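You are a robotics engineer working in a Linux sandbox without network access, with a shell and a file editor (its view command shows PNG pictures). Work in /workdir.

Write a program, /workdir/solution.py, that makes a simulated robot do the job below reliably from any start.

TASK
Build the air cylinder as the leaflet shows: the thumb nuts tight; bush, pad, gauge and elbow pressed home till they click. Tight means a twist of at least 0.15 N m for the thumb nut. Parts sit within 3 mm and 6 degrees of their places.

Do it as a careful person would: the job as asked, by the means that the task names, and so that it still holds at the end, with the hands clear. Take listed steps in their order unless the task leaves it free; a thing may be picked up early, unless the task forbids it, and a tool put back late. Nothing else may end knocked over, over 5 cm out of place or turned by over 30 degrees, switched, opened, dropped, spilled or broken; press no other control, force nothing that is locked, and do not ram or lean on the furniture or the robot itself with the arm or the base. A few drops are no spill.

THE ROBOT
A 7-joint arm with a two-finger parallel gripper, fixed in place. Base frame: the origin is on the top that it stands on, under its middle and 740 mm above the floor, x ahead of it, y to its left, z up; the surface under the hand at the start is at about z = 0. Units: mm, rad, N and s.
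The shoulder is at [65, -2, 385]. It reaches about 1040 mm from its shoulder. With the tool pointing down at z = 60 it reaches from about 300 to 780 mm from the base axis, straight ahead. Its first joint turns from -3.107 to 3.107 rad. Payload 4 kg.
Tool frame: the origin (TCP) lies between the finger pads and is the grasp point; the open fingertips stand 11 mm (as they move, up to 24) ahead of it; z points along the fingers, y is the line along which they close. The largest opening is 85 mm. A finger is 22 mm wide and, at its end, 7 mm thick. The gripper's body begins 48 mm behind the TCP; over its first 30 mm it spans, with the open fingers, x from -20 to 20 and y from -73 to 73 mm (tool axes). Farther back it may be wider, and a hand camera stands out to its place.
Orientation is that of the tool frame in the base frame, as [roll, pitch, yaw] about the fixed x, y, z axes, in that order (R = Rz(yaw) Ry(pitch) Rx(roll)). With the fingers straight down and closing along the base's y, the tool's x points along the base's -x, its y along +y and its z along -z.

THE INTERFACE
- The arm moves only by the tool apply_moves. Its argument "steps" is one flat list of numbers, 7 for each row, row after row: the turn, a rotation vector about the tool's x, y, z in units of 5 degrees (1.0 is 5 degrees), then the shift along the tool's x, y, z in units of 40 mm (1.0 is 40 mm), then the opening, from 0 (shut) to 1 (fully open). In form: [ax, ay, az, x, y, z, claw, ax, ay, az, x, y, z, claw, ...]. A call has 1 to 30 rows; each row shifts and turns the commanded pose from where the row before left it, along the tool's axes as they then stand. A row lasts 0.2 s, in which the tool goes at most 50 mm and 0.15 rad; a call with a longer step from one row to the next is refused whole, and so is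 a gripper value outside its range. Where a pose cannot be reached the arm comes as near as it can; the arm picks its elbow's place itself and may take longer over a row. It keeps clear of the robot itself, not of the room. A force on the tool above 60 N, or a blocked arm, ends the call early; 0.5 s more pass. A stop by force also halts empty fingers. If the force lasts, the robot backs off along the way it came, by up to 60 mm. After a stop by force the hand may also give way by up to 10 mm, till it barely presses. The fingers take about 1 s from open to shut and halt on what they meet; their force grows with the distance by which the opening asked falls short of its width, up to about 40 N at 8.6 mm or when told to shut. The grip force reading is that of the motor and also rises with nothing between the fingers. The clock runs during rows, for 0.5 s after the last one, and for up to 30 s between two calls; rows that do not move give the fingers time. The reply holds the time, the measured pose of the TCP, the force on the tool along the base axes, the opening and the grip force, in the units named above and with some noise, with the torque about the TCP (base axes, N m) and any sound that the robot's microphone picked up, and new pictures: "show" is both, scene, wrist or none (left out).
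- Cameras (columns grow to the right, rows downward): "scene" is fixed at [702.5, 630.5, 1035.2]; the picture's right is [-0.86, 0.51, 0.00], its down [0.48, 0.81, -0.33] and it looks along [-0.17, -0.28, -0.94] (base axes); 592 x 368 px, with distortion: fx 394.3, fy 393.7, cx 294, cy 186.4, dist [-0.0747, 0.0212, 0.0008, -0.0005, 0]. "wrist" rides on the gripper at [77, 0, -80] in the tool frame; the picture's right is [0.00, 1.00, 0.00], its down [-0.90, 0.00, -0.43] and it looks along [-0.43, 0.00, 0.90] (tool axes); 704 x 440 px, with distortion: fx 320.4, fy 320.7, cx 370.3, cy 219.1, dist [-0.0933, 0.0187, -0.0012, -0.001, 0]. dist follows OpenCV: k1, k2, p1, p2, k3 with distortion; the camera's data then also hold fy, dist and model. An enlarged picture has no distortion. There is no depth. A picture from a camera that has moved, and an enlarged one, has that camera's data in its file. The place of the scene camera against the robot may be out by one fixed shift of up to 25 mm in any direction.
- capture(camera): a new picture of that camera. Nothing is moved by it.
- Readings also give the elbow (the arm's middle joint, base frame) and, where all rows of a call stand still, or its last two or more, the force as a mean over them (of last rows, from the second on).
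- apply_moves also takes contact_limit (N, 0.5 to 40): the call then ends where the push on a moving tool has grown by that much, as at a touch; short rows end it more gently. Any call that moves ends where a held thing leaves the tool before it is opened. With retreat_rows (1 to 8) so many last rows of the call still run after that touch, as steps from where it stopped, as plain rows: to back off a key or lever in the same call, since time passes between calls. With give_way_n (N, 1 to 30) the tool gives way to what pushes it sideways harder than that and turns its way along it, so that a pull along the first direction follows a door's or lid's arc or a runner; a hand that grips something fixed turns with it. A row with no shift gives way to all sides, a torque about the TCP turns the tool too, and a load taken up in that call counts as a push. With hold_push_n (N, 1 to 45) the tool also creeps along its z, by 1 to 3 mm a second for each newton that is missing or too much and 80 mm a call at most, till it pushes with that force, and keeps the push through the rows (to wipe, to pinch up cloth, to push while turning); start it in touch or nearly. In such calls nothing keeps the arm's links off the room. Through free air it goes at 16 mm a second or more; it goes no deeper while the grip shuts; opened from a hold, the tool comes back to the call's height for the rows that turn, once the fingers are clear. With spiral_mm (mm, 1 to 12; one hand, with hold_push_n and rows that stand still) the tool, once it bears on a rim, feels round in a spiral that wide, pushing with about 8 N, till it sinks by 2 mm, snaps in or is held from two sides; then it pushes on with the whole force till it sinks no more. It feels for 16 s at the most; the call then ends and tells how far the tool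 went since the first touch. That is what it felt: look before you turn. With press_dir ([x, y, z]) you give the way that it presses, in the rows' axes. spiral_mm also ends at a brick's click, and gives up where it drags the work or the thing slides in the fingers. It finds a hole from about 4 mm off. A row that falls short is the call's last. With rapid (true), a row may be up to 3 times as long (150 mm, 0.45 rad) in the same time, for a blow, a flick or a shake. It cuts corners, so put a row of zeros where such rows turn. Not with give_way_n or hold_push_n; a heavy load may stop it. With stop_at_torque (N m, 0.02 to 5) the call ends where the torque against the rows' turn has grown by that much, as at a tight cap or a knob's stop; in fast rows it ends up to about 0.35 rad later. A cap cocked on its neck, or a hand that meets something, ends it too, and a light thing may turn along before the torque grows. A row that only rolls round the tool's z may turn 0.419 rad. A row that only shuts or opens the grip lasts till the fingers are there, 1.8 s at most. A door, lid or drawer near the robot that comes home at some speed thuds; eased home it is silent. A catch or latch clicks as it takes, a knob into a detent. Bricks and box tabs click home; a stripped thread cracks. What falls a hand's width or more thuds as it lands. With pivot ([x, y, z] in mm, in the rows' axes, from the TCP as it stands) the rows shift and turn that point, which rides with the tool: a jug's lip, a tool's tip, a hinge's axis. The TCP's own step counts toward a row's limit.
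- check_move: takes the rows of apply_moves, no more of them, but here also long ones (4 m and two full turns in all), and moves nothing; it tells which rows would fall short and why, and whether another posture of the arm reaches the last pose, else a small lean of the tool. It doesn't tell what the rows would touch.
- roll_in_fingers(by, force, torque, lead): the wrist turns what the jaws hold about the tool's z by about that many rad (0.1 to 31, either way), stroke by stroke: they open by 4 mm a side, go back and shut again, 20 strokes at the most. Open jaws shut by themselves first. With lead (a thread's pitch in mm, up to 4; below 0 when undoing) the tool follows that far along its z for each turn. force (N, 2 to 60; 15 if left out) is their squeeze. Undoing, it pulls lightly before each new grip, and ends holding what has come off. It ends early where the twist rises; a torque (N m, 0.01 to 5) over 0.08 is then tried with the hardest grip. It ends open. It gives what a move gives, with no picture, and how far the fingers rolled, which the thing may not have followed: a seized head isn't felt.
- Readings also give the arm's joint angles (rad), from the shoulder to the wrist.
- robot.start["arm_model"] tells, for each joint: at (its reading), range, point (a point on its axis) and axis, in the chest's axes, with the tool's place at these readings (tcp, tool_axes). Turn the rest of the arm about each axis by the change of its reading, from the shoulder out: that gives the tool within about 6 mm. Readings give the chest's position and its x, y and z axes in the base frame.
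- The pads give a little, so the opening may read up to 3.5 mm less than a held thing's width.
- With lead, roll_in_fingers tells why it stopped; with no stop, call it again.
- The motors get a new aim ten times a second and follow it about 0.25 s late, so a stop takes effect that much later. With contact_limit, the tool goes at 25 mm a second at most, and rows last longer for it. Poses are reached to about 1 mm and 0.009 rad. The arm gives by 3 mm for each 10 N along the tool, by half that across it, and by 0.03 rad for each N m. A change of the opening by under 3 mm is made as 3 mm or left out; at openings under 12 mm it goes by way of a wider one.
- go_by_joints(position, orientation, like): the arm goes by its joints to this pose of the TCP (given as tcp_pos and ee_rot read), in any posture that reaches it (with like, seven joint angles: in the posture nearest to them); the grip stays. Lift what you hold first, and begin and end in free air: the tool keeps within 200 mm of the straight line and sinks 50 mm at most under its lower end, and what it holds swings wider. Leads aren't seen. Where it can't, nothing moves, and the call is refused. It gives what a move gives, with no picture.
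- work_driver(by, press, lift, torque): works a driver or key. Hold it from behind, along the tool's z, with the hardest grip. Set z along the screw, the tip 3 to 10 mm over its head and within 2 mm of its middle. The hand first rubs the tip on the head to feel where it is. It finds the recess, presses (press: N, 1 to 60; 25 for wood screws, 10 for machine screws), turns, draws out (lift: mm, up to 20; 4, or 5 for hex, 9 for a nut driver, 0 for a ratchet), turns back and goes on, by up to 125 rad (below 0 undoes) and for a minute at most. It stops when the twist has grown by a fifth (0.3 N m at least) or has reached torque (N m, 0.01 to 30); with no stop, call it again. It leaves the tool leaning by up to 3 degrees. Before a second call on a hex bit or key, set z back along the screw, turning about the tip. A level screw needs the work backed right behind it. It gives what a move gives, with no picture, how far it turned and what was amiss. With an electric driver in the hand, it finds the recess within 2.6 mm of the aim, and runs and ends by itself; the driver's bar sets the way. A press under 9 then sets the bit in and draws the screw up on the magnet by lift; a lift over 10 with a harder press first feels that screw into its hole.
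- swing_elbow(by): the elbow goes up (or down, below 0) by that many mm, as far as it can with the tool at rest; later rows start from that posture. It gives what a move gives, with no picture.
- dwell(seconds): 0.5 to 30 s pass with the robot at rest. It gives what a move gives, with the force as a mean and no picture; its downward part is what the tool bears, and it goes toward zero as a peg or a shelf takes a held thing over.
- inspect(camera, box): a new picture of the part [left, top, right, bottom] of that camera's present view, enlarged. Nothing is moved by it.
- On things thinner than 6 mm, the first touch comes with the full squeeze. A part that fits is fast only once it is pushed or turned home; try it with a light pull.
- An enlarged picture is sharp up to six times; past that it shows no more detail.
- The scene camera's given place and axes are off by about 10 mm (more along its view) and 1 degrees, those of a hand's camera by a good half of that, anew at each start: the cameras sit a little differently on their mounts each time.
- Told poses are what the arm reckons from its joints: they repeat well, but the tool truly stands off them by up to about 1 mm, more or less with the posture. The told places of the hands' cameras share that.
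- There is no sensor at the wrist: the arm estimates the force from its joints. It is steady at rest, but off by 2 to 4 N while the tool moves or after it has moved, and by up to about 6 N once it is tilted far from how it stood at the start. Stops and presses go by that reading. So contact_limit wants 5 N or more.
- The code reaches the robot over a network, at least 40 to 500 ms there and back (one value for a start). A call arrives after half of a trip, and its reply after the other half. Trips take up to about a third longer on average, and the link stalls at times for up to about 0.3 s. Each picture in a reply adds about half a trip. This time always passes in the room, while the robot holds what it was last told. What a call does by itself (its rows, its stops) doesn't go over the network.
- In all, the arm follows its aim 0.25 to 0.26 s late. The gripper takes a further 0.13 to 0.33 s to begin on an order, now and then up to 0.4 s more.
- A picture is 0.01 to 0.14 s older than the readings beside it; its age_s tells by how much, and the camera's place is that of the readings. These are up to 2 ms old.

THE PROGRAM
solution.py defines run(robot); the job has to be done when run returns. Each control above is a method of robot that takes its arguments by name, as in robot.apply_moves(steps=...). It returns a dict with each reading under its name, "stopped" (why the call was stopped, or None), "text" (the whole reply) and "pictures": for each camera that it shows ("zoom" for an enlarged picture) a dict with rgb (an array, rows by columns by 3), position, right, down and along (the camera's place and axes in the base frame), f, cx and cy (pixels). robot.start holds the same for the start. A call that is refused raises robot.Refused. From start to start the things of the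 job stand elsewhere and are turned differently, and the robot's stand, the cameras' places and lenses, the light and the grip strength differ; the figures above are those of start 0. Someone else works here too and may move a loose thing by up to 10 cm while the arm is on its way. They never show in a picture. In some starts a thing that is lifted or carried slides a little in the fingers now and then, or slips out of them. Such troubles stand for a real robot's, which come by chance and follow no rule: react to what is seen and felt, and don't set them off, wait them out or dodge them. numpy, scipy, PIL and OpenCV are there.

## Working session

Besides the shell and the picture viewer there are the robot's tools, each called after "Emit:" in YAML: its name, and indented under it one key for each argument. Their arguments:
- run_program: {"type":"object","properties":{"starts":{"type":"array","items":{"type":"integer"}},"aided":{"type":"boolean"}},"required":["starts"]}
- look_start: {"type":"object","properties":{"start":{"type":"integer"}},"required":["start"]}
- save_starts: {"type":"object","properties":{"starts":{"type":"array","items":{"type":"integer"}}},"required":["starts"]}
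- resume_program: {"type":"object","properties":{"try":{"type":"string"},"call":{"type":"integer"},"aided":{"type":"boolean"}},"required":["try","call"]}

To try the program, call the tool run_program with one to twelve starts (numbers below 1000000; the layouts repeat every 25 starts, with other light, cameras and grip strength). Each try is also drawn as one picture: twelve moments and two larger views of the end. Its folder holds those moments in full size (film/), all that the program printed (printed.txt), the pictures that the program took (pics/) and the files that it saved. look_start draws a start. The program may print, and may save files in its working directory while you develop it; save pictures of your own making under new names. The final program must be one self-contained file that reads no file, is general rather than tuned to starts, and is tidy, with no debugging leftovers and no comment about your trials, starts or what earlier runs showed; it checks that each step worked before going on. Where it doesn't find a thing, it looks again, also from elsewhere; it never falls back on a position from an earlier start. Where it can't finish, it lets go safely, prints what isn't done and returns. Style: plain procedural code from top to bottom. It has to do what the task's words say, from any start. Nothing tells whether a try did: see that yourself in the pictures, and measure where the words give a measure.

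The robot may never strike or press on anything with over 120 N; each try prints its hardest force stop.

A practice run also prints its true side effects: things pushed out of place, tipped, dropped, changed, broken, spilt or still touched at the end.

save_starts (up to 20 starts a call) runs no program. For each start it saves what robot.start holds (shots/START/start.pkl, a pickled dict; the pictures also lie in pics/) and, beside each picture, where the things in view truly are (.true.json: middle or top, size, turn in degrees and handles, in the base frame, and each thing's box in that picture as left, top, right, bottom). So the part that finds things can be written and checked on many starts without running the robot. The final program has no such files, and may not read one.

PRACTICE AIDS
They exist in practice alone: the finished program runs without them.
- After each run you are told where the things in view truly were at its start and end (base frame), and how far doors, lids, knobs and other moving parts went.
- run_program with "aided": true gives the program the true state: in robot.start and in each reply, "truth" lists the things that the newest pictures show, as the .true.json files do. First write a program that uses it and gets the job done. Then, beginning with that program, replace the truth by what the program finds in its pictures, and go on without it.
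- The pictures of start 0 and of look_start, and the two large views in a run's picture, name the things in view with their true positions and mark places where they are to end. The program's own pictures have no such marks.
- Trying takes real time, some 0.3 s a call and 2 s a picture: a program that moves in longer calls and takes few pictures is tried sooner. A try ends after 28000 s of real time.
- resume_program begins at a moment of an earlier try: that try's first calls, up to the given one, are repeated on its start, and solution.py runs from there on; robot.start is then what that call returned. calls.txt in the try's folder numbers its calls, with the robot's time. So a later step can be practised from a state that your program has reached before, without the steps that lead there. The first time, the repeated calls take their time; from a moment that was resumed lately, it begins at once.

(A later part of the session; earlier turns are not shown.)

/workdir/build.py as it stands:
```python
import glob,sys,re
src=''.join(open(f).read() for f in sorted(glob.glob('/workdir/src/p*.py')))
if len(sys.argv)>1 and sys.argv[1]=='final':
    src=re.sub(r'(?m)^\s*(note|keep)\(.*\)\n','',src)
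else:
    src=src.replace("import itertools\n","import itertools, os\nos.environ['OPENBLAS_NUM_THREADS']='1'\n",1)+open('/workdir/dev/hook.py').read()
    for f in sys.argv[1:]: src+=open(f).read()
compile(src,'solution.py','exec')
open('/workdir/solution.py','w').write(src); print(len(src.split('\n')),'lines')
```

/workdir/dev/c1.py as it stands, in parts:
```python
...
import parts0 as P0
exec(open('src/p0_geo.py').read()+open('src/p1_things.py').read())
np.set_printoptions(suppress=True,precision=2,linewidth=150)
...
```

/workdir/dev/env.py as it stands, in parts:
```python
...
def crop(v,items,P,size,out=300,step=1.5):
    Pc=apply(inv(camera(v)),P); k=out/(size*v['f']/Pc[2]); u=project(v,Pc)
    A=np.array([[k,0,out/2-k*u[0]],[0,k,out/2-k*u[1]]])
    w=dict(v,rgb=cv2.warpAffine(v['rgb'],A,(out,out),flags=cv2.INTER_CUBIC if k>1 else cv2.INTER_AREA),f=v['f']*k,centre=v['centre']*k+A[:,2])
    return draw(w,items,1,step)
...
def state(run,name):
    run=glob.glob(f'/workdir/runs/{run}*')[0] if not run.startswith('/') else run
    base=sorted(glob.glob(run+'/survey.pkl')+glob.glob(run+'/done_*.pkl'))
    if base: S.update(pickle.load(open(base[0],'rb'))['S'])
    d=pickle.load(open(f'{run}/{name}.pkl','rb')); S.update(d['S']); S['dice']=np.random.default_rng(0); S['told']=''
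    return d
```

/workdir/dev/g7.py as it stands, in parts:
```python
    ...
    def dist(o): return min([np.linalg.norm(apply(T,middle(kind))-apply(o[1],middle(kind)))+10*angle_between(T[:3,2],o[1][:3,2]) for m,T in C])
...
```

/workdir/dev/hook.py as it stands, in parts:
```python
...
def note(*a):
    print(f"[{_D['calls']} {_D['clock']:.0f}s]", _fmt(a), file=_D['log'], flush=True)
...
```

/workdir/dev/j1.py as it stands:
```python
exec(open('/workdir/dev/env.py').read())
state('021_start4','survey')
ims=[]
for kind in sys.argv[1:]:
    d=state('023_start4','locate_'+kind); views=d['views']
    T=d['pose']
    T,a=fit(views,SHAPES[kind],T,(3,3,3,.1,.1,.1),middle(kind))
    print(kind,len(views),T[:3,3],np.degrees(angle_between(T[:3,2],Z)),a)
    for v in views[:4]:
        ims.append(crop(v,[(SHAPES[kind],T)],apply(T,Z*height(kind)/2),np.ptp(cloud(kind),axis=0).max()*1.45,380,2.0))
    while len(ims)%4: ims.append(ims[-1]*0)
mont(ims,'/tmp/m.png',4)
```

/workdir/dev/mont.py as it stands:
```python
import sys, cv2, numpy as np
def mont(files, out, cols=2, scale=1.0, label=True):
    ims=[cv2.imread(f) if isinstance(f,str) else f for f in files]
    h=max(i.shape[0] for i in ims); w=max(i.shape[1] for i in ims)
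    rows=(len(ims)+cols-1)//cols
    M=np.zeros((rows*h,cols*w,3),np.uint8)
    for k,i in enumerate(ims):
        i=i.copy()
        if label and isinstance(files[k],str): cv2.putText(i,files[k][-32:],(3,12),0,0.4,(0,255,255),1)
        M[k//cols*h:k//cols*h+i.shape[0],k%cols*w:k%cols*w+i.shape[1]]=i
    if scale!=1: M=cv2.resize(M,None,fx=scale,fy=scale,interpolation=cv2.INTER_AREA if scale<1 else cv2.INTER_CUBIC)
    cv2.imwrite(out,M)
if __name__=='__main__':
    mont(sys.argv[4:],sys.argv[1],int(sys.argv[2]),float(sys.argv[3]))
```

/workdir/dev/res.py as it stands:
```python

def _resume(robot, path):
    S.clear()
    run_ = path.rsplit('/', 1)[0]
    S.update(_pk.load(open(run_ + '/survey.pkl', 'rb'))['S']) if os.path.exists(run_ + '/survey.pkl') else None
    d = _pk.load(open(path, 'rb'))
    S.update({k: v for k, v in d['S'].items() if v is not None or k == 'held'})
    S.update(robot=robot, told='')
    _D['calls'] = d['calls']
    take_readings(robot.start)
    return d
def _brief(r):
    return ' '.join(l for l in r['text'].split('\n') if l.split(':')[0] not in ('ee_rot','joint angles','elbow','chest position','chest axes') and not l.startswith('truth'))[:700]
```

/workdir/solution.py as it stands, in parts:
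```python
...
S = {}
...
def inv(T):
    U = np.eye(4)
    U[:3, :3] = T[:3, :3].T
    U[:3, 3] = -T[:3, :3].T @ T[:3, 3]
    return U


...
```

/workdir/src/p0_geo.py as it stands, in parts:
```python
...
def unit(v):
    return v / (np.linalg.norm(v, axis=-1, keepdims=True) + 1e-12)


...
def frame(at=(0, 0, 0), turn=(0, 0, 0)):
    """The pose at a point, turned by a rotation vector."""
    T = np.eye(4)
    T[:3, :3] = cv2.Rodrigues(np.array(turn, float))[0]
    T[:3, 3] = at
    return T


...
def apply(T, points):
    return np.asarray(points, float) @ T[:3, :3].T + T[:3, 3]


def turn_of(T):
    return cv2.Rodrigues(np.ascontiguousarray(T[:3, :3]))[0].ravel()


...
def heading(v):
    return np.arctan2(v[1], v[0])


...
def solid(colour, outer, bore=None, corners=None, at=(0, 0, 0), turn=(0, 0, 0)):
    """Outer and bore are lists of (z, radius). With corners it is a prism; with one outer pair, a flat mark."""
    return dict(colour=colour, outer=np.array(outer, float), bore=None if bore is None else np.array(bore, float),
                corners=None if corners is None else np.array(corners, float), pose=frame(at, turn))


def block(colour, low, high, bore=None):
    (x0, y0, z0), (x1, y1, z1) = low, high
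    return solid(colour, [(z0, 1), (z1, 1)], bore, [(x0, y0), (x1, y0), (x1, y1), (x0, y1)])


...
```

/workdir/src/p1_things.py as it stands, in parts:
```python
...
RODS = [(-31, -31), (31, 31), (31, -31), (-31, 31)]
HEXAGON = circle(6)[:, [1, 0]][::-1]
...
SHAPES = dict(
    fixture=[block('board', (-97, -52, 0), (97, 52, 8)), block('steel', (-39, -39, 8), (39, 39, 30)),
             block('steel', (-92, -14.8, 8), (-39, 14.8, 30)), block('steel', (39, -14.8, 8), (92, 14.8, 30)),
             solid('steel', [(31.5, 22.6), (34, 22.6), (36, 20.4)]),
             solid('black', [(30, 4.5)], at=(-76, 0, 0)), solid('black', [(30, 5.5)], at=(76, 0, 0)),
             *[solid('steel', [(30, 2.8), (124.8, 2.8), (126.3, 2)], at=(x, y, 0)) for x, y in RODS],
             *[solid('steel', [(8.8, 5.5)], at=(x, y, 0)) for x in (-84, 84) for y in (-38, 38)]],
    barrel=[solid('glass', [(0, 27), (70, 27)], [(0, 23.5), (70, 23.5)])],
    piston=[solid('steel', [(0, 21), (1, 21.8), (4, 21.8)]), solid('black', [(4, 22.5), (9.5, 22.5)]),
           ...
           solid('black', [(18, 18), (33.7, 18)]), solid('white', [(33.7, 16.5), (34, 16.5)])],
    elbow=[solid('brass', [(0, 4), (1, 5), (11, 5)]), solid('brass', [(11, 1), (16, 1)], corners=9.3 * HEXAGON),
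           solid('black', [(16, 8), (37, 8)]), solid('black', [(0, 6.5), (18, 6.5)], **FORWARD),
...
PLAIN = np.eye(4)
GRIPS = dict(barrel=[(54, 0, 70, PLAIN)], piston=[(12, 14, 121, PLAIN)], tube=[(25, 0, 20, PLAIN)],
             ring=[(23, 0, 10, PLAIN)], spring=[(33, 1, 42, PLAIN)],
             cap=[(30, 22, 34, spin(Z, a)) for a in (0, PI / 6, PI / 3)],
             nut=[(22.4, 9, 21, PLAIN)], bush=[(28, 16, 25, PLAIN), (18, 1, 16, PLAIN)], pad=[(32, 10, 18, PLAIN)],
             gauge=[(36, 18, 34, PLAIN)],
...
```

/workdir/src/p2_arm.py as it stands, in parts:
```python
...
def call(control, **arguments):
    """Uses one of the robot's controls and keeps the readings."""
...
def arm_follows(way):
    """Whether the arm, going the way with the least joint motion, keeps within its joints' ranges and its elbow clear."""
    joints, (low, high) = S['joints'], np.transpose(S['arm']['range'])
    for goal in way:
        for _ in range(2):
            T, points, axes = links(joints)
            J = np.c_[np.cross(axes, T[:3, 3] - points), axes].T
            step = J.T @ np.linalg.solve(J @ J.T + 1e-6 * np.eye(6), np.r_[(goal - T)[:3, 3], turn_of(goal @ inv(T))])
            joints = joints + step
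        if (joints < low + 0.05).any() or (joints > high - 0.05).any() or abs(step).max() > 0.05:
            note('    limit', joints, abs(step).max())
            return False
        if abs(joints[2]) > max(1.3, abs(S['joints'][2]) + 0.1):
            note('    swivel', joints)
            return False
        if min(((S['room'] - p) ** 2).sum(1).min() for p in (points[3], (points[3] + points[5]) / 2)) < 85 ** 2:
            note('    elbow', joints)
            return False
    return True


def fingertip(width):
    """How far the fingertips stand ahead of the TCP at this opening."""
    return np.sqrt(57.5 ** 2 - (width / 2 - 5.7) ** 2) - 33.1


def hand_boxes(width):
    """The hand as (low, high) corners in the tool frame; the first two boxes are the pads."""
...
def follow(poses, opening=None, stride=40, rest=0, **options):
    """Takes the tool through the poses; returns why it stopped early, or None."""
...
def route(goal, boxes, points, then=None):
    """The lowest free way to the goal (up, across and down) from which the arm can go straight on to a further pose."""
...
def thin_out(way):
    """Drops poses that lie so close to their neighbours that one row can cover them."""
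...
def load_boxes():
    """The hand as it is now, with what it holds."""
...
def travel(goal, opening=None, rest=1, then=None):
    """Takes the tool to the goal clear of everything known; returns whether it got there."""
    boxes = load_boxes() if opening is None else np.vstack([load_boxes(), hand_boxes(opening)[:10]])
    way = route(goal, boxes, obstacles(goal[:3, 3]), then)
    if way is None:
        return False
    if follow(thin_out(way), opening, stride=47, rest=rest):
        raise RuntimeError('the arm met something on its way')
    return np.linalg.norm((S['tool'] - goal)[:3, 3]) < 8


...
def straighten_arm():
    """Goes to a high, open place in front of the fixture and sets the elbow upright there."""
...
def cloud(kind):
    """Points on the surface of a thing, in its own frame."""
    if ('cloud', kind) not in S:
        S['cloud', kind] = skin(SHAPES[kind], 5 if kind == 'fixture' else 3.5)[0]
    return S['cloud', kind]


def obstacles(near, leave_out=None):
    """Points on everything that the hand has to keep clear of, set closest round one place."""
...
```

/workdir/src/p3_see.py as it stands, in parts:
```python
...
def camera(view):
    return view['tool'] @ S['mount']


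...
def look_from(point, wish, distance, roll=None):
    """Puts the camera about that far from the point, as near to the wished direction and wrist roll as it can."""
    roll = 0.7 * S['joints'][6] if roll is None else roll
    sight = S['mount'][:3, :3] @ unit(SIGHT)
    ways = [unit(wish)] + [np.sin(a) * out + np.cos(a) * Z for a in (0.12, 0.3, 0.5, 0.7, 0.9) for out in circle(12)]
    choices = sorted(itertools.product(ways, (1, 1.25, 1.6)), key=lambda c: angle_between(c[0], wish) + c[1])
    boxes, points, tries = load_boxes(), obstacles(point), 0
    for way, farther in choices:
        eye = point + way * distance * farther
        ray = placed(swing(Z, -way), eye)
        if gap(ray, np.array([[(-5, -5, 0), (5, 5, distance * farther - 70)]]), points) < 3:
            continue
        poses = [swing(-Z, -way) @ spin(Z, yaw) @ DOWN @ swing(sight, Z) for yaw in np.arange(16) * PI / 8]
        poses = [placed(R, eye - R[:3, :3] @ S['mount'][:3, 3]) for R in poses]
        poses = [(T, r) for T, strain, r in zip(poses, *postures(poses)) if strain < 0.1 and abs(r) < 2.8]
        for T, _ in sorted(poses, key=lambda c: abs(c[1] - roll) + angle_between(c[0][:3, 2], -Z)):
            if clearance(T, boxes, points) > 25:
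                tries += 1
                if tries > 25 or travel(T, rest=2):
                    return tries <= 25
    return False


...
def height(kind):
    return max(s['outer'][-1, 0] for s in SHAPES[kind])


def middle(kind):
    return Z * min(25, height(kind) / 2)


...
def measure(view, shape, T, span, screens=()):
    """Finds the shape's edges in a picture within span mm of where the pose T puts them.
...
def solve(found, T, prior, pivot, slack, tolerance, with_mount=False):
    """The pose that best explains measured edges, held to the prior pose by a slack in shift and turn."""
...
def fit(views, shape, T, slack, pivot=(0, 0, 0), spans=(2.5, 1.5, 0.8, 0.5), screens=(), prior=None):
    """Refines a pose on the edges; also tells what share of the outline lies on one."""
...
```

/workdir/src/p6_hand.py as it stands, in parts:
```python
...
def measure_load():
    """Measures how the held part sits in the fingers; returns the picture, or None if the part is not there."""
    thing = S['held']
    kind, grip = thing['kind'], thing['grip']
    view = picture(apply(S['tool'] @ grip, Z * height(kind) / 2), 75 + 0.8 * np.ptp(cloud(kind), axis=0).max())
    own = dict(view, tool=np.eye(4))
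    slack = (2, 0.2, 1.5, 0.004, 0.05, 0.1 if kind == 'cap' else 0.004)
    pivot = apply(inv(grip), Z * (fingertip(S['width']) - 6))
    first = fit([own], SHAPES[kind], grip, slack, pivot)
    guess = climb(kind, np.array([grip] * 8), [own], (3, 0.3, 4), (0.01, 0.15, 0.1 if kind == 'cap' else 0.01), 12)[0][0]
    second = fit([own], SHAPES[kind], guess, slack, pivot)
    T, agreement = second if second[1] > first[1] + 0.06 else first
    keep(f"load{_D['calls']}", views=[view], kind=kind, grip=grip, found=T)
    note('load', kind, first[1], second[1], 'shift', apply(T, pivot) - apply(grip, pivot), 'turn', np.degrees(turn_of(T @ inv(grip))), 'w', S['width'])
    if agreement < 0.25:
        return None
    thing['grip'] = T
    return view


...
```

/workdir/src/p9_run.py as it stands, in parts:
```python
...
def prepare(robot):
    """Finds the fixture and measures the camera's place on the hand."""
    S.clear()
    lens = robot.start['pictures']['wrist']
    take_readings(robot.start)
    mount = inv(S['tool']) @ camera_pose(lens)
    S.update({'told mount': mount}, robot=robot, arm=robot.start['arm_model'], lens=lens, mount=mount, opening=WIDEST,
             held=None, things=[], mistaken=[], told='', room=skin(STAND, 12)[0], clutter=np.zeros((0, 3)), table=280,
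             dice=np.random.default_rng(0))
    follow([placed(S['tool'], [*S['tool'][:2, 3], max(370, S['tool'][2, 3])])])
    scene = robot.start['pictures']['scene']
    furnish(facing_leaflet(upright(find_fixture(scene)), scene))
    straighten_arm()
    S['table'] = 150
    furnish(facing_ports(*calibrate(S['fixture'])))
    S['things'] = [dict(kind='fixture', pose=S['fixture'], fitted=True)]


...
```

View /tmp/m.png

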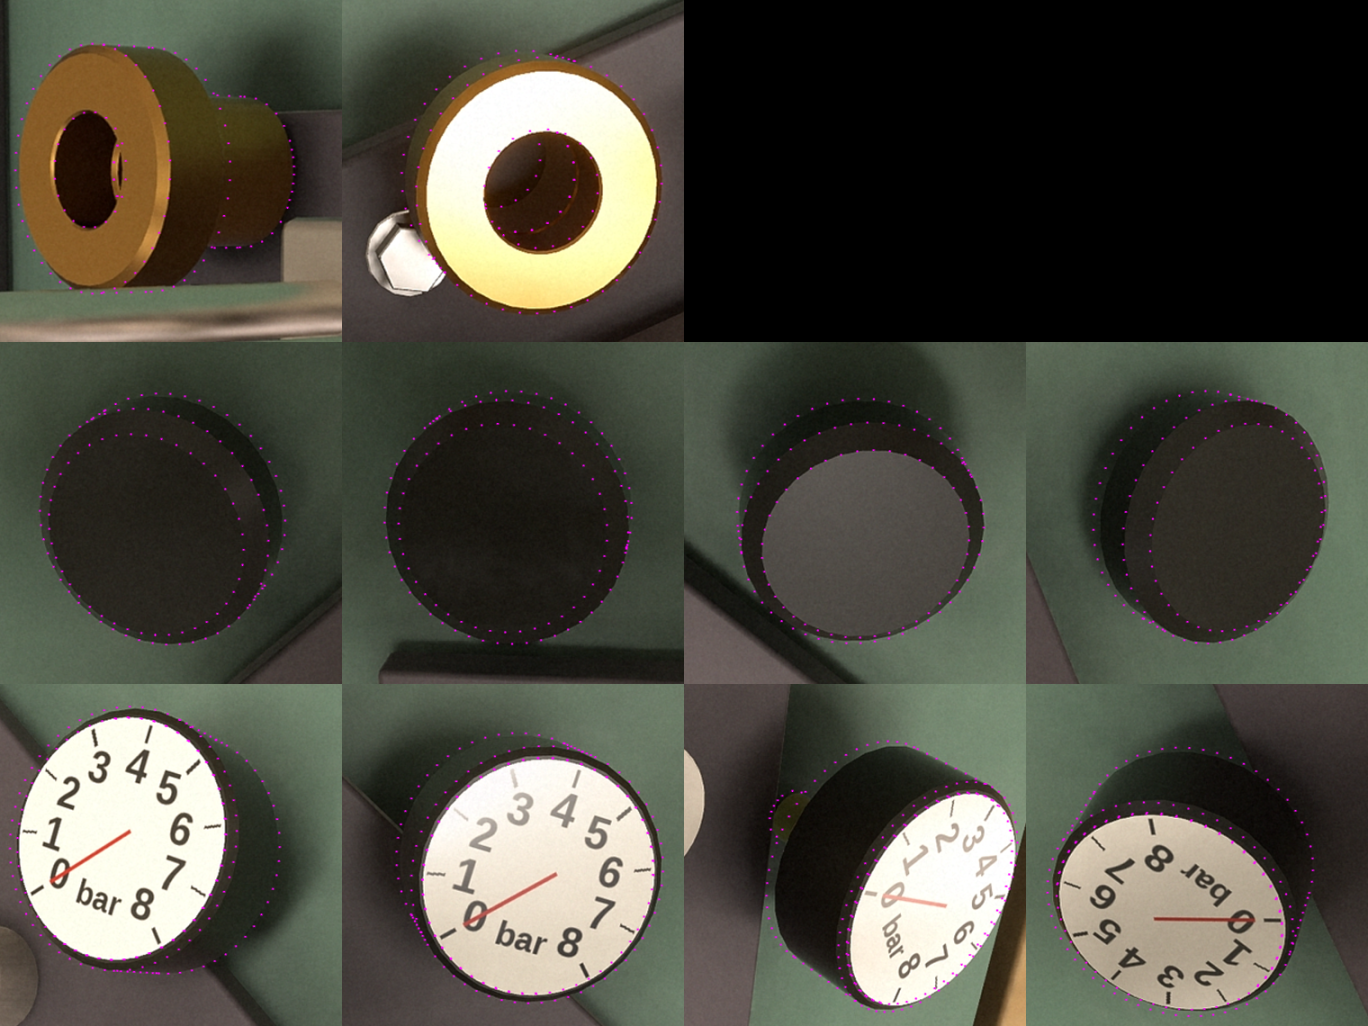

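```bash
cd /workdir && awk '{print $1}' runs/023_start4/log.txt | uniq -c | tr '\n' ' '; for c in $(awk '{print $1}' runs/023_start4/log.txt | uniq -c | sort -rn | head -6 | awk '{print $2}' | tr -d '['); do grep "^\[$c " runs/023_start4/log.txt | sed -n '1p;20p;100p' | cut -c1-120; done; grep -h "swing_elbow" runs/*/log.txt runs/*/printed.txt | head -5 | cut -c1-400
```

```text
     32 [49       1 [50       8 [54       8 [56       6 [63     701 [71       2 [82       6 [87      16 [90      31 [94      16 [97       7 [100       8 [106      48 [108      21 [110     128 [112     368 [114      87 [120      69 [122    3101 [125     324 [126 [125 398s]     limit [ 1.9  1.   0.8  2.2  3.  -0.3 -2.2] 0.00
[125 398s]     limit [ 2.1  0.7  1.1  2.1  3.  -0.6 -2.3] 0.00
[125 398s]     limit [ 2.1  0.8  1.1  2.1  3.  -0.5 -2.3] 0.00
[71 182s]     swivel [ 0.   1.3 -1.3  2.1  1.3  0.6  2.8]
[71 182s]     swivel [ 0.   1.3 -1.3  2.1  1.3  0.6  2.8]
[71 182s]     swivel [ 0.   1.3 -1.4  2.1  1.3  0.6  2.8]
[114 344s]     limit [ 1.5  0.5  0.6  2.2  3.  -0.7 -2.4] 0.00
[114 344s]     limit [ 1.4  0.4  0.6  2.   3.  -1.  -2.4] 0.00
[114 344s]     limit [ 1.4  0.4  0.7  2.   3.  -1.  -2.5] 0.00
[126 429s]     limit [ 1.9  0.8  0.9  2.2  3.1 -0.3 -2.4] 0.00
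[126 429s]     limit [ 2.   0.8  0.9  2.2  3.  -0.4 -2.4] 0.00
[126 429s]     limit [ 2.   0.8  0.9  2.2  3.  -0.4 -2.4] 0.00
[112 337s]     limit [ 0.9  0.8  0.6  1.8  2.6 -1.3 -3. ] 0.00
[112 337s]     limit [ 1.1  0.6  0.6  1.8  2.8 -1.3 -3.1] 0.00
[112 337s]     limit [ 0.9  0.7  0.6  1.8  2.7 -1.4 -3. ] 0.00
[120 375s]     limit [ 0.5  0.6  0.6  2.3  2.1 -1.  -3. ] 0.00
[120 375s]     limit [ 0.5  0.4  0.7  2.4  2.3 -1.1 -3. ] 0.00
[13 59s]   < swing_elbow None q [ 0.3  0.3 -0.4  1.8  0.4  0.9  2.7] F [ 1.6 -0.3 -0.6] | out of reach, approached as far as the arm can: row 1
[17 72s]   < swing_elbow None q [-0.   1.  -0.2  0.9  0.   1.5  2.1] F [-0.3  0.2  0. ] | out of reach, approached as far as the arm can: row 1
[23 91s]   < swing_elbow None q [-0.1  0.9  0.5  1.1 -0.5  1.4 -0.1] F [ 1.5  0.8 -0.8] | out of reach, approached as far as the arm can: row 1
```

```bash
cd /workdir && python3 - <<'E'
p='src/p2_arm.py'; s=open(p).read()
s=s.replace("""        if abs(joints[2]) > max(1.3, abs(S['joints'][2]) + 0.1):
            note('    swivel', joints)
            return False
        if min(((S['room'] - p) ** 2).sum(1).min() for p in (points[3], (points[3] + points[5]) / 2)) < 85 ** 2:
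            note('    elbow', joints)
            return False
""","""        if abs(joints[2]) > max(1.3, abs(now[2]) + 0.1) or joints[5] * np.sign(now[5]) < min(0.2, abs(now[5]) - 0.05):
            return False
        if min(((S['room'] - p) ** 2).sum(1).min() for p in (points[3], (points[3] + points[5]) / 2)) < 85 ** 2:
            return False
""")
s=s.replace("""            note('    limit', joints, abs(step).max())
""","")
s=s.replace("joints, (low, high) = S['joints'], np.transpose(S['arm']['range'])","joints, now, (low, high) = S['joints'], S['joints'], np.transpose(S['arm']['range'])")
s=s.replace("""    boxes = load_boxes() if opening is None else np.vstack([load_boxes(), hand_boxes(opening)[:10]])
    way = route(goal, boxes, obstacles(goal[:3, 3]), then)
    if way is None:
        return False
    if follow(thin_out(way), opening, stride=47, rest=rest):
        raise RuntimeError('the arm met something on its way')
""","""    if S['swung']:
        S['swung'] = False
        call('swing_elbow', by=200)
    boxes = load_boxes() if opening is None else np.vstack([load_boxes(), hand_boxes(opening)[:10]])
    way = route(goal, boxes, obstacles(goal[:3, 3]), then)
    if way is None:
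        note('    no route')
        return False
    if follow(thin_out(way), opening, stride=47, rest=rest):
        raise RuntimeError('the arm met something on its way')
    S['swung'] = abs(np.sin(S['joints'][2])) > 0.6
""")
open(p,'w').write(s)
p='src/p3_see.py'; s=open(p).read()
s=s.replace("""                if tries > 25 or travel(T, rest=2):
                    return tries <= 25
""","""                if tries == 7 and 'fixture' in S:
                    straighten_arm()
                if tries > 20 or travel(T, rest=2):
                    return tries <= 20
""")
open(p,'w').write(s)
p='src/p9_run.py'; s=open(p).read()
s=s.replace("held=None, things","held=None, swung=False, things")
open(p,'w').write(s)
p='dev/res.py'; s=open(p).read()
s=s.replace("S.update(robot=robot, told='')","S.update(robot=robot, told='', swung=False)")
open(p,'w').write(s)
E
python3 dev/j1.py barrel piston spring cap && python3 -c "
import cv2; i=cv2.imread('/tmp/m.png'); cv2.imwrite('/tmp/m.png',cv2.resize(i,None,fx=.9,fy=.9,interpolation=cv2.INTER_AREA))"
```

```text
barrel 0 [404.74  52.71  -0.92] 2.1686620086708035 0.0
piston 4 [255.6  205.23   9.05] 0.052361948122110986 0.7207072
spring 0 [438.11 431.8   -0.72] 1.0708682290300746 0.0
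cap 5 [600.85  11.48  -0.02] 0.23753694936370207 0.7997202
```

View /tmp/m.png

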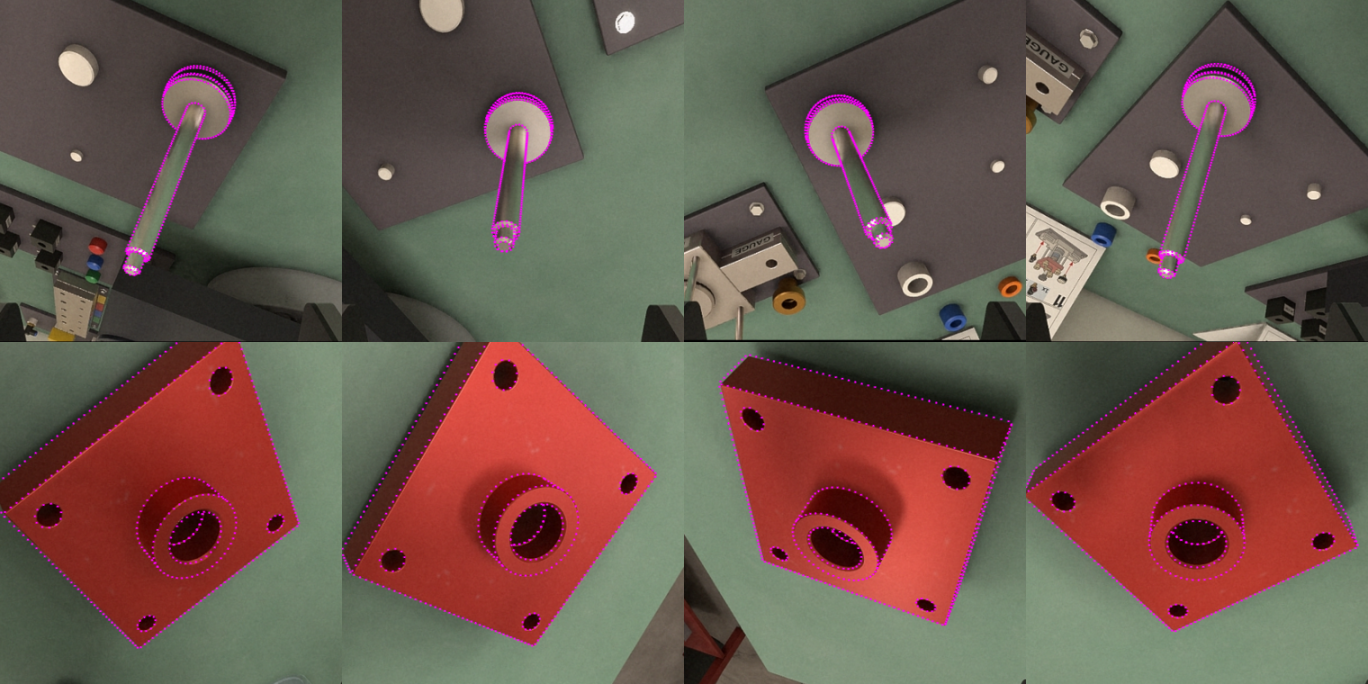

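```bash
cd /workdir && cat > dev/j2.py <<'E'
exec(open('/workdir/dev/env.py').read())
state('021_start4','survey')
N=dict(
 tube=[solid('blue', [(0, 11), (1.5, 12.5), (18.5, 12.5), (20, 11)], [(0, 8), (1.5, 6.5), (18.5, 6.5), (20, 8)])],
 ring=[solid('orange', [(0, 10.3), (1.2, 11.5), (8.8, 11.5), (10, 10.3)], [(0, 7.7), (1.2, 6.5), (8.8, 6.5), (10, 7.7)])],
 nut=[solid('brass', [(0, 6.5),(0.5,7), (9, 7)], [(0, 4.5), (1.2, 3.3), (9, 3.3)]),
      solid('brass', [(9, 11), (20, 11),(21,10)], [(9, 3.3), (21, 3.3)])],
 bush=[solid('brass', [(0, 8), (1, 9), (16, 9)], [(0, 7.5), (1, 6.5), (16, 6.5)]),
          solid('brass', [(16, 13), (17,14),(24, 14),(25,13)], [(16, 6.5), (25, 6.5)])],
 pad=SHAPES['pad'],
 gauge=[solid('brass', [(0, 3), (1, 4), (11, 4)]), solid('brass', [(11, 1), (17.5, 1)], corners=8 * HEXAGON),
           solid('black', [(18, 17),(19,18), (33.7, 18)]), solid('white', [(33.7, 16.5), (34, 16.5)])],
 spring=SHAPES['spring'],cap=SHAPES['cap'],barrel=SHAPES['barrel'])
extra=dict(tube='locate107',ring='locate133',spring='locate159',nut='locate210',barrel='locate53')
for kind in sys.argv[1:]:
    d=state('023_start4','locate_'+kind); views=d['views']; T=d['pose']
    if kind in extra: views=views+state('021_start4',extra[kind])['views']
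    shape=N[kind]
    T,a=fit(views,shape,T,(3,3,3,.1,.1,.1),middle(kind))
    T=frame(T[:3,3]*[1,1,0]+Z*(8 if kind=='bush' else 0),Z*heading(T[:3,0]))
    rings=[(s,k,i) for s in shape if s['corners'] is None and not s['pose'][:2,3].any() for k in ('outer','bore') if s[k] is not None for i in range(len(s[k]))]
    init=np.array([s[k][i] for s,k,i in rings]); off=np.zeros((len(views),3))
    for it,span in enumerate((1,0.7,0.5,0.4,0.3,0.3)):
        n=2*len(rings)+3*len(views); H=np.zeros((n,n)); g=np.zeros(n)
        cur=np.array([s[k][i] for s,k,i in rings])
        H[np.arange(n),np.arange(n)]=np.r_[[1/.7**2]*2*len(rings),[1/.7**2,1/.7**2,1/.25**2]*len(views)]
        g=H@np.r_[(cur-init).ravel(),off.ravel()]; cnt=np.zeros(len(rings))
        for j,v in enumerate(views):
            U=frame(off[j])@T
            m=measure(v,shape,U,span)
            if not m: continue
            P=m['points']; eye=camera(v); miss=(m['planes']*apply(inv(eye)@U,P)).sum(1); Nn=m['planes']@eye[:3,:3].T; Nl=Nn@U[:3,:3]
            zr=np.c_[P[:,2],np.hypot(P[:,0],P[:,1])]; dist=np.linalg.norm(zr[:,None]-cur,axis=2); w_=dist.argmin(1); on=dist.min(1)<1e-3
            J=np.zeros((len(P),n)); rad=(Nl[:,:2]*unit(P[:,:2])).sum(1)
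            for q in range(len(P)):
                if on[q]: J[q,2*w_[q]]=Nl[q,2]; J[q,2*w_[q]+1]=rad[q]
                else:
                    c=[r for r in range(len(rings)) if abs(cur[r,1]-zr[q,1])<.3]
                    for r in c: J[q,2*r+1]=rad[q]/len(c)
            J[:,2*len(rings)+3*j:2*len(rings)+3*j+3]=Nn
            w=m['weights']/0.1**2/5/(1+(miss/(0.7*span))**2)**2
            np.add.at(cnt,w_[on],m['weights'][on]*(abs(miss[on])<.15))
            H+=J.T@(J*w[:,None]); g+=J.T@(w*miss)
        x=-np.linalg.solve(H,g)
        for r,(s,k,i) in enumerate(rings): s[k][i]+=x[2*r:2*r+2]
        off+=x[2*len(rings):].reshape(-1,3)
    print(kind,len(views),'off',off.mean(0),off.std(0))
    print('  ',' '.join(f"{k[0]}({s[k][i][0]:.2f},{s[k][i][1]:.2f})n{cnt[r]:.0f}" for r,(s,k,i) in enumerate(rings)))
E
python3 dev/j2.py tube ring nut bush pad gauge spring cap barrel
```

```text
tube 7 off [-0.04  0.02 -0.  ] [0.28 0.15 0.12]
   o(-0.34,11.37)n12 o(0.99,12.27)n126 o(18.63,12.38)n497 o(20.16,10.88)n430 b(0.00,8.00)n0 b(1.25,6.59)n55 b(18.94,6.52)n268 b(20.19,7.73)n307
ring 7 off [-0.04  0.18  0.01] [0.22 0.27 0.08]
   o(-0.04,10.56)n30 o(0.83,11.47)n222 o(8.89,11.50)n445 o(9.95,10.50)n376 b(0.97,6.60)n92 b(1.00,6.58)n90 b(8.70,6.52)n257 b(9.95,7.75)n288
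nut 3 off [-0.21  0.16  0.04] [0.05 0.16 0.04]
   o(-0.64,6.41)n13 o(0.41,6.98)n17 o(9.00,7.16)n0 b(0.00,4.50)n0 b(1.20,3.30)n0 b(8.86,2.99)n2 o(10.33,11.35)n83 o(20.18,10.89)n118 o(21.13,10.17)n184 b(8.86,2.99)n2 b(20.64,3.46)n36
bush 2 off [ 0.21 -0.02 -0.01] [0.1  0.09 0.14]
   o(0.07,7.96)n9 o(0.94,8.81)n25 o(16.00,9.10)n0 b(0.00,7.50)n0 b(0.93,6.49)n12 b(16.41,6.30)n9 o(16.00,13.00)n0 o(16.34,13.96)n60 o(23.81,13.87)n79 o(25.06,12.98)n152 b(16.53,6.10)n19 b(24.63,6.67)n38
pad 5 off [ 0.04  0.38 -0.02] [0.14 0.23 0.13]
   o(0.27,8.70)n9 o(10.00,9.00)n0 b(0.00,4.20)n0 b(10.00,4.20)n0 o(10.85,15.71)n132 o(17.82,15.90)n414 o(20.37,13.42)n272
gauge 5 off [ 0.35 -0.22  0.03] [0.21 0.16 0.17]
   o(0.00,3.01)n3 o(1.08,4.07)n11 o(11.00,4.07)n0 o(18.90,17.66)n62 o(19.31,17.90)n181 o(32.84,17.93)n405 o(34.20,16.50)n514 o(34.20,16.50)n514
spring 2 off [ 0.03 -0.    0.01] [0.16 0.14 0.03]
   o(0.76,16.14)n59 o(41.91,16.22)n47 b(0.85,14.27)n71 b(42.55,14.33)n72
cap 5 off [-0.07  0.1  -0.64] [0.43 0.49 0.15]
   o(0.00,20.40)n0 o(2.00,22.60)n0 o(6.00,22.60)n0 b(0.00,8.90)n0 b(6.00,8.90)n0 o(22.30,14.95)n205 o(34.21,15.10)n183 b(21.85,9.08)n67 b(33.21,9.12)n152
barrel 2 off [0.22 0.16 0.02] [0.07 0.32 0.04]
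   o(0.64,26.96)n108 o(69.62,26.88)n266 b(-0.01,23.95)n147 b(70.00,23.89)n168
```

```bash
cd /workdir && python3 - <<'E'
p='src/p1_things.py'; s=open(p).read()
a=s.index("    barrel=[solid("); b=s.index("    elbow=[solid(")
s=s[:a]+'''    barrel=[solid('glass', [(0, 27), (70, 27)], [(0, 24), (70, 24)])],
    piston=[solid('steel', [(0, 21), (1, 21.8), (4, 21.8)]), solid('black', [(4, 22.5), (9.5, 22.5)]),
            solid('steel', [(9.5, 21.8), (14, 21.8)]), solid('steel', [(14, 6), (121, 6), (122, 5)]),
            solid('steel', [(122, 4), (129.7, 4), (131, 2.7)])],
    tube=[solid('blue', [(0, 11), (1.3, 12.4), (18.7, 12.4), (20, 11)], [(0, 7.7), (1.2, 6.5), (18.8, 6.5), (20, 7.7)])],
    ring=[solid('orange', [(0, 10.5), (1, 11.5), (9, 11.5), (10, 10.5)], [(0, 7.7), (1.2, 6.5), (8.8, 6.5), (10, 7.7)])],
    spring=[solid('wire', [(0.7, 16.2), (42.3, 16.2)], [(0.7, 14.3), (42.3, 14.3)])],
    cap=[solid('red', [(0, 20.4), (2, 22.6), (6, 22.6)], [(0, 9.2), (6, 9.2)]),
         block('red', (-40, -40, 6), (40, 40, 22), [(6, 9.2), (22, 9.2)]),
         solid('red', [(22, 15), (34, 15)], [(22, 9.2), (33, 9.2), (34, 10.3)]),
         *[solid('black', [(22, 3.8)], at=(x, y, 0)) for x, y in RODS]],
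    nut=[solid('brass', [(0, 7), (9.5, 7)], [(0, 4.5), (1.2, 3.3), (9.5, 3.3)]),
         solid('brass', [(9.5, 11.1), (20, 11), (21, 10.1)], [(9.5, 3.4), (21, 3.4)])],
    bush=[solid('brass', [(0, 8), (1, 9), (16.3, 9)], [(0, 7.5), (1, 6.5), (16.3, 6.5)]),
          solid('brass', [(16.3, 14), (24, 14), (25, 13)], [(16.3, 6.5), (25, 6.7)])],
    pad=[solid('black', [(0, 9), (10.5, 9)], [(0, 4.2), (10.5, 4.2)]),
         solid('black', [(10.5, 15.8), (17.6, 16), (20, 13.5)])],
    gauge=[solid('brass', [(0, 3), (1, 4), (11, 4)]), solid('brass', [(11, 1), (18, 1)], corners=8 * HEXAGON),
           solid('black', [(18.8, 18), (33, 18)]), solid('white', [(33, 16.5), (34, 16.5)])],
'''+s[b:]
s=s.replace("tube=[(25, 0, 20, PLAIN)]","tube=[(24.6, 1, 19, PLAIN)]").replace("ring=[(23, 0, 10, PLAIN)], spring=[(33, 1, 42, PLAIN)]","ring=[(23, 0.5, 9.5, PLAIN)], spring=[(32.6, 1, 42, PLAIN)]").replace("nut=[(22.4, 9, 21, PLAIN)]","nut=[(22.2, 10, 20.5, PLAIN)]")
open(p,'w').write(s)
E
cat > dev/j3.py <<'E'
exec(open('/workdir/dev/env.py').read())
run=sys.argv[1]; ims=[]
for f in sorted(glob.glob(f'/workdir/runs/{run}/load*.pkl'),key=lambda f:int(f.split('load')[-1][:-4])):
    d=state(run,f.split('/')[-1][:-4]); kind,grip=d['kind'],d['grip']; own=dict(d['views'][0],tool=np.eye(4))
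    pivot = apply(inv(grip), Z * (fingertip(S['width']) - 6))
    T,a=fit([own], SHAPES[kind], grip, (2, 0.2, 1.5, 0.004, 0.05, 0.1 if kind == 'cap' else 0.004), pivot)
    print(f.split('/')[-1],kind,round(a,2),apply(T, pivot) - apply(grip, pivot), np.degrees(turn_of(T @ inv(grip))))
    if kind in sys.argv[2:]: ims.append(crop(own,[(SHAPES[kind],T)],apply(T,Z*height(kind)/2),np.ptp(cloud(kind),axis=0).max()*1.7,380,2.0))
if ims: mont(ims,'/tmp/m.png',4)
E
python3 dev/j3.py 021_start4 tube ring spring nut
```

```text
load63.pkl barrel 0.74 [ 0.18 -0.25  0.02] [-0.05 -1.54  0.01]
load66.pkl barrel 0.73 [ 0.05 -0.13 -0.03] [-0.06  0.22  0.01]
load89.pkl piston 0.71 [-1.02 -0.42  1.6 ] [ 0.48  0.77 -0.01]
load93.pkl piston 0.68 [ 0.27  0.04 -0.41] [ 0.03 -0.14 -0.  ]
load119.pkl tube 0.85 [-0.91 -0.37  1.03] [ 1.01  5.42 -0.39]
load144.pkl ring 0.83 [ 0.45 -0.34  0.55] [ 0.03 -0.31  0.  ]
load171.pkl spring 0.79 [-3.63 -0.01  6.15] [ 1.02 -0.46  0.01]
load193.pkl cap 0.84 [ 0.59 -0.32  0.29] [ 0.24 -0.2  -0.32]
load195.pkl cap 0.81 [ 0.06  0.01 -0.24] [ 0.09  0.25 -0.01]
load221.pkl nut 0.91 [ 0.52 -0.3  -0.11] [ 0.1  -0.44 -0.  ]
```

View /tmp/m.png

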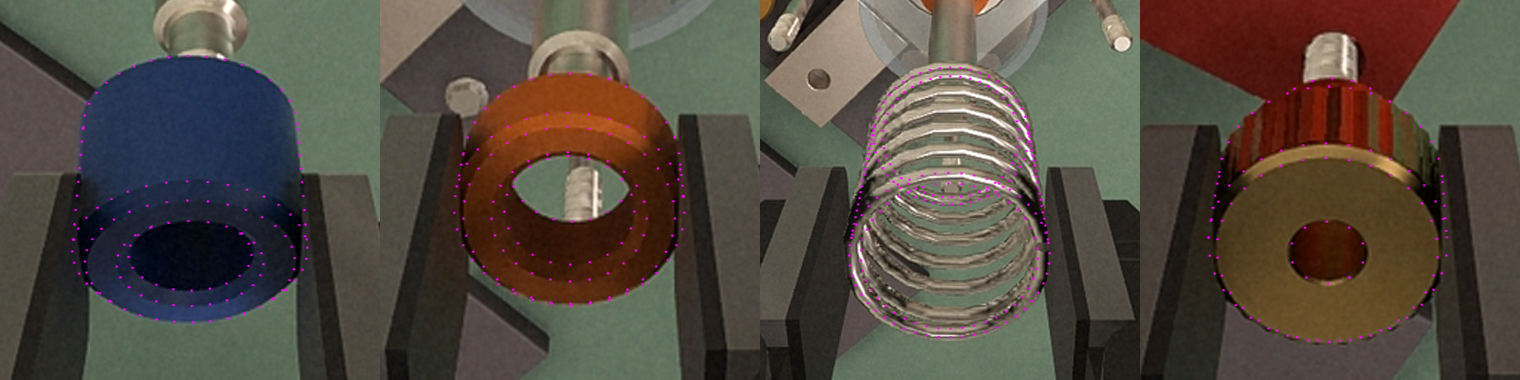

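```bash
cd /workdir && cat > /tmp/t.py <<'E'
exec(open('/workdir/dev/env.py').read())
d=state('021_start4','load171'); kind,grip=d['kind'],d['grip']; own=dict(d['views'][0],tool=np.eye(4))
L=state('021_start4','locate159'); pivot = apply(inv(grip), Z * (fingertip(32.5) - 6))
ims=[]
for ro,ri,z0,z1 in ((16.2,14.3,.7,42.3),(15.8,14.2,.8,42.2),(15.8,14.2,1.5,41.5),(15.5,14,.8,42.2),(15.8,13.8,1,41)):
    sh=[solid('wire', [(z0, ro), (z1, ro)], [(z0, ri), (z1, ri)])]
    T,a=fit([own], sh, grip, (2, 0.2, 1.5, 0.004, 0.05, 0.004), pivot)
    U,b=fit(L['views'],sh,max(L['found'],key=lambda f:f[0])[1],(2,2,2,.1,.1,.1),middle(kind))
    print(ro,ri,round(a,2),apply(T, pivot) - apply(grip, pivot), np.degrees(turn_of(T @ inv(grip))),'|',round(b,2),apply(U,Z*21.5),U[2,2])
    if ro==15.8 and z0==.8:
        ims=[crop(own,[(sh,grip)],apply(T,Z*21),60,500,2.0)]+[crop(v,[(sh,U)],apply(U,Z*21),62,500,2.0) for v in L['views']]
mont(ims,'/tmp/m.png',3)
E
python3 /tmp/t.py
```

```text
16.2 14.3 0.79 [-3.63 -0.01  6.15] [ 1.02 -0.46  0.01] | 0.65 [438.89 431.76  21.45] 0.9998918554383116
15.8 14.2 0.75 [-2.22 -0.06  4.21] [ 0.85 -0.63  0.01] | 0.77 [438.92 431.87  20.83] 0.9998444205816593
15.8 14.2 0.78 [-2.28 -0.05  3.82] [0.86 0.09 0.  ] | 0.78 [438.97 431.83  20.94] 0.9998821138424601
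15.5 14 0.73 [-1.45 -0.24  3.12] [ 0.51 -0.84  0.03] | 0.75 [438.99 431.84  20.98] 0.9998636531906392
15.8 13.8 0.8 [-1.09 -0.13  2.9 ] [ 0.73 -1.33  0.03] | 0.74 [439.1  431.89  21.35] 0.999716837552804
```

View /tmp/m.png

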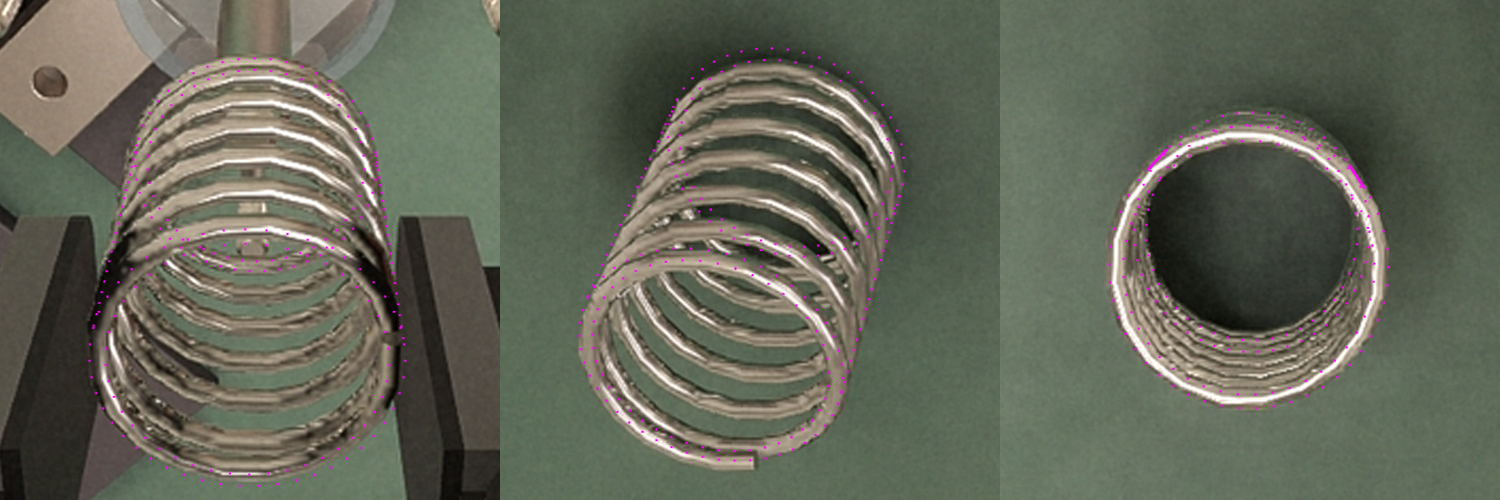

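```bash
cd /workdir && sed -i "s/solid('wire', \[(0.7, 16.2), (42.3, 16.2)\], \[(0.7, 14.3), (42.3, 14.3)\])/solid('wire', [(1.2, 15.9), (41.6, 15.9)], [(1.2, 13.9), (41.6, 13.9)])/" src/p1_things.py && sed -i "s/    slack = (2, 0.2, 1.5, 0.004, 0.05, 0.1 if kind == 'cap' else 0.004)/    slack = (0.1 if kind == 'spring' else 1, 0.2, 2, 0.004, 0.05, 0.1 if kind == 'cap' else 0.004)/" src/p6_hand.py && cat > /tmp/x.py <<'E'
def _nut(r):
    return [(t['centre'],t['tilt'],t['yaw'],t['foot_top_z']) for t in r.get('truth') or [] if t['name']=='thumb nut' and t['centre'][2]>100]
def _run(robot):
    d = _resume(robot, '/workdir/runs/021_start4/in_nut225.pkl')
    note(S['tool'][:3,3], S['joints'], S['force'], _nut(call('capture', camera='wrist')))
    for by in (6.28, 12.56, 31, 31):
        r = call('roll_in_fingers', by=by, force=20, torque=0.25, lead=1.0)
        note(_brief(r)); note([k for k in r])
        note(_nut(call('capture', camera='wrist')))
E
python3 build.py dev/res.py /tmp/x.py
```

```text
1547 lines
```

Emit:
resume_program:
  try: "021_start4"
  call: 225
  aided: true

```text
start 4: the program ran to its end; ended at 487 s after 9 calls; force stops 0; side effects: none; picture: runs/024_start4/film.png
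truly, at the start (base frame, mm): clear barrel middle [407.0, 53.0, 35.0], turned -34.0 degrees; piston middle [256.0, 206.0, 75.0], turned 138.0 degrees; stop tube middle [218.0, 455.0, 10.0], turned -1.0 degrees; bumper ring middle [150.0, 448.0, 5.0], turned -165.0 degrees; return spring middle [439.0, 432.0, 22.0], turned -142.0 degrees; front cap middle [601.0, 12.0, 17.0], turned 80.0 degrees; thumb nut middle [481.0, 192.0, 11.0], turned 140.0 degrees; thumb nut middle [677.0, 280.0, 20.0], turned 70.0 degrees; thumb nut middle [517.0, 385.0, 11.0], turned -130.0 degrees; thumb nut middle [557.0, 106.0, 11.0], turned 106.0 degrees; guide bush middle [351.0, 322.0, 21.0], turned -37.0 degrees; rod pad middle [572.0, 433.0, 10.0], turned -156.0 degrees; small gauge middle [744.0, 343.0, 17.0], turned -63.0 degrees; port elbow middle [704.0, 213.0, 18.0], turned 68.0 degrees; piston board middle [198.0, 287.0, 14.0], turned 0.0 degrees; air cylinder leaflet middle [409.0, 589.0, 133.0], turned -1.0 degrees
truly, at the end (base frame, mm): clear barrel middle [421.0, 277.0, 65.0], turned 41.0 degrees; piston middle [420.0, 277.0, 102.0], turned 137.0 degrees; stop tube middle [421.0, 277.0, 60.0], turned 117.0 degrees; bumper ring middle [147.0, 449.0, 5.0], turned -165.0 degrees; return spring middle [439.0, 432.0, 22.0], turned -142.0 degrees; front cap middle [601.0, 12.0, 17.0], turned 80.0 degrees; thumb nut middle [481.0, 192.0, 11.0], turned 140.0 degrees; thumb nut middle [677.0, 280.0, 20.0], turned 70.0 degrees; thumb nut middle [517.0, 385.0, 11.0], turned -130.0 degrees; thumb nut middle [557.0, 106.0, 11.0], turned 106.0 degrees; guide bush middle [351.0, 322.0, 21.0], turned -37.0 degrees; small gauge middle [744.0, 343.0, 17.0], turned -63.0 degrees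; port elbow middle [704.0, 213.0, 18.0], turned 68.0 degrees; piston board middle [198.0, 287.0, 14.0], turned 0.0 degrees; nut board middle [642.0, 287.0, 11.0], turned 0.0 degrees; air cylinder leaflet middle [409.0, 589.0, 133.0], turned -1.0 degrees
```

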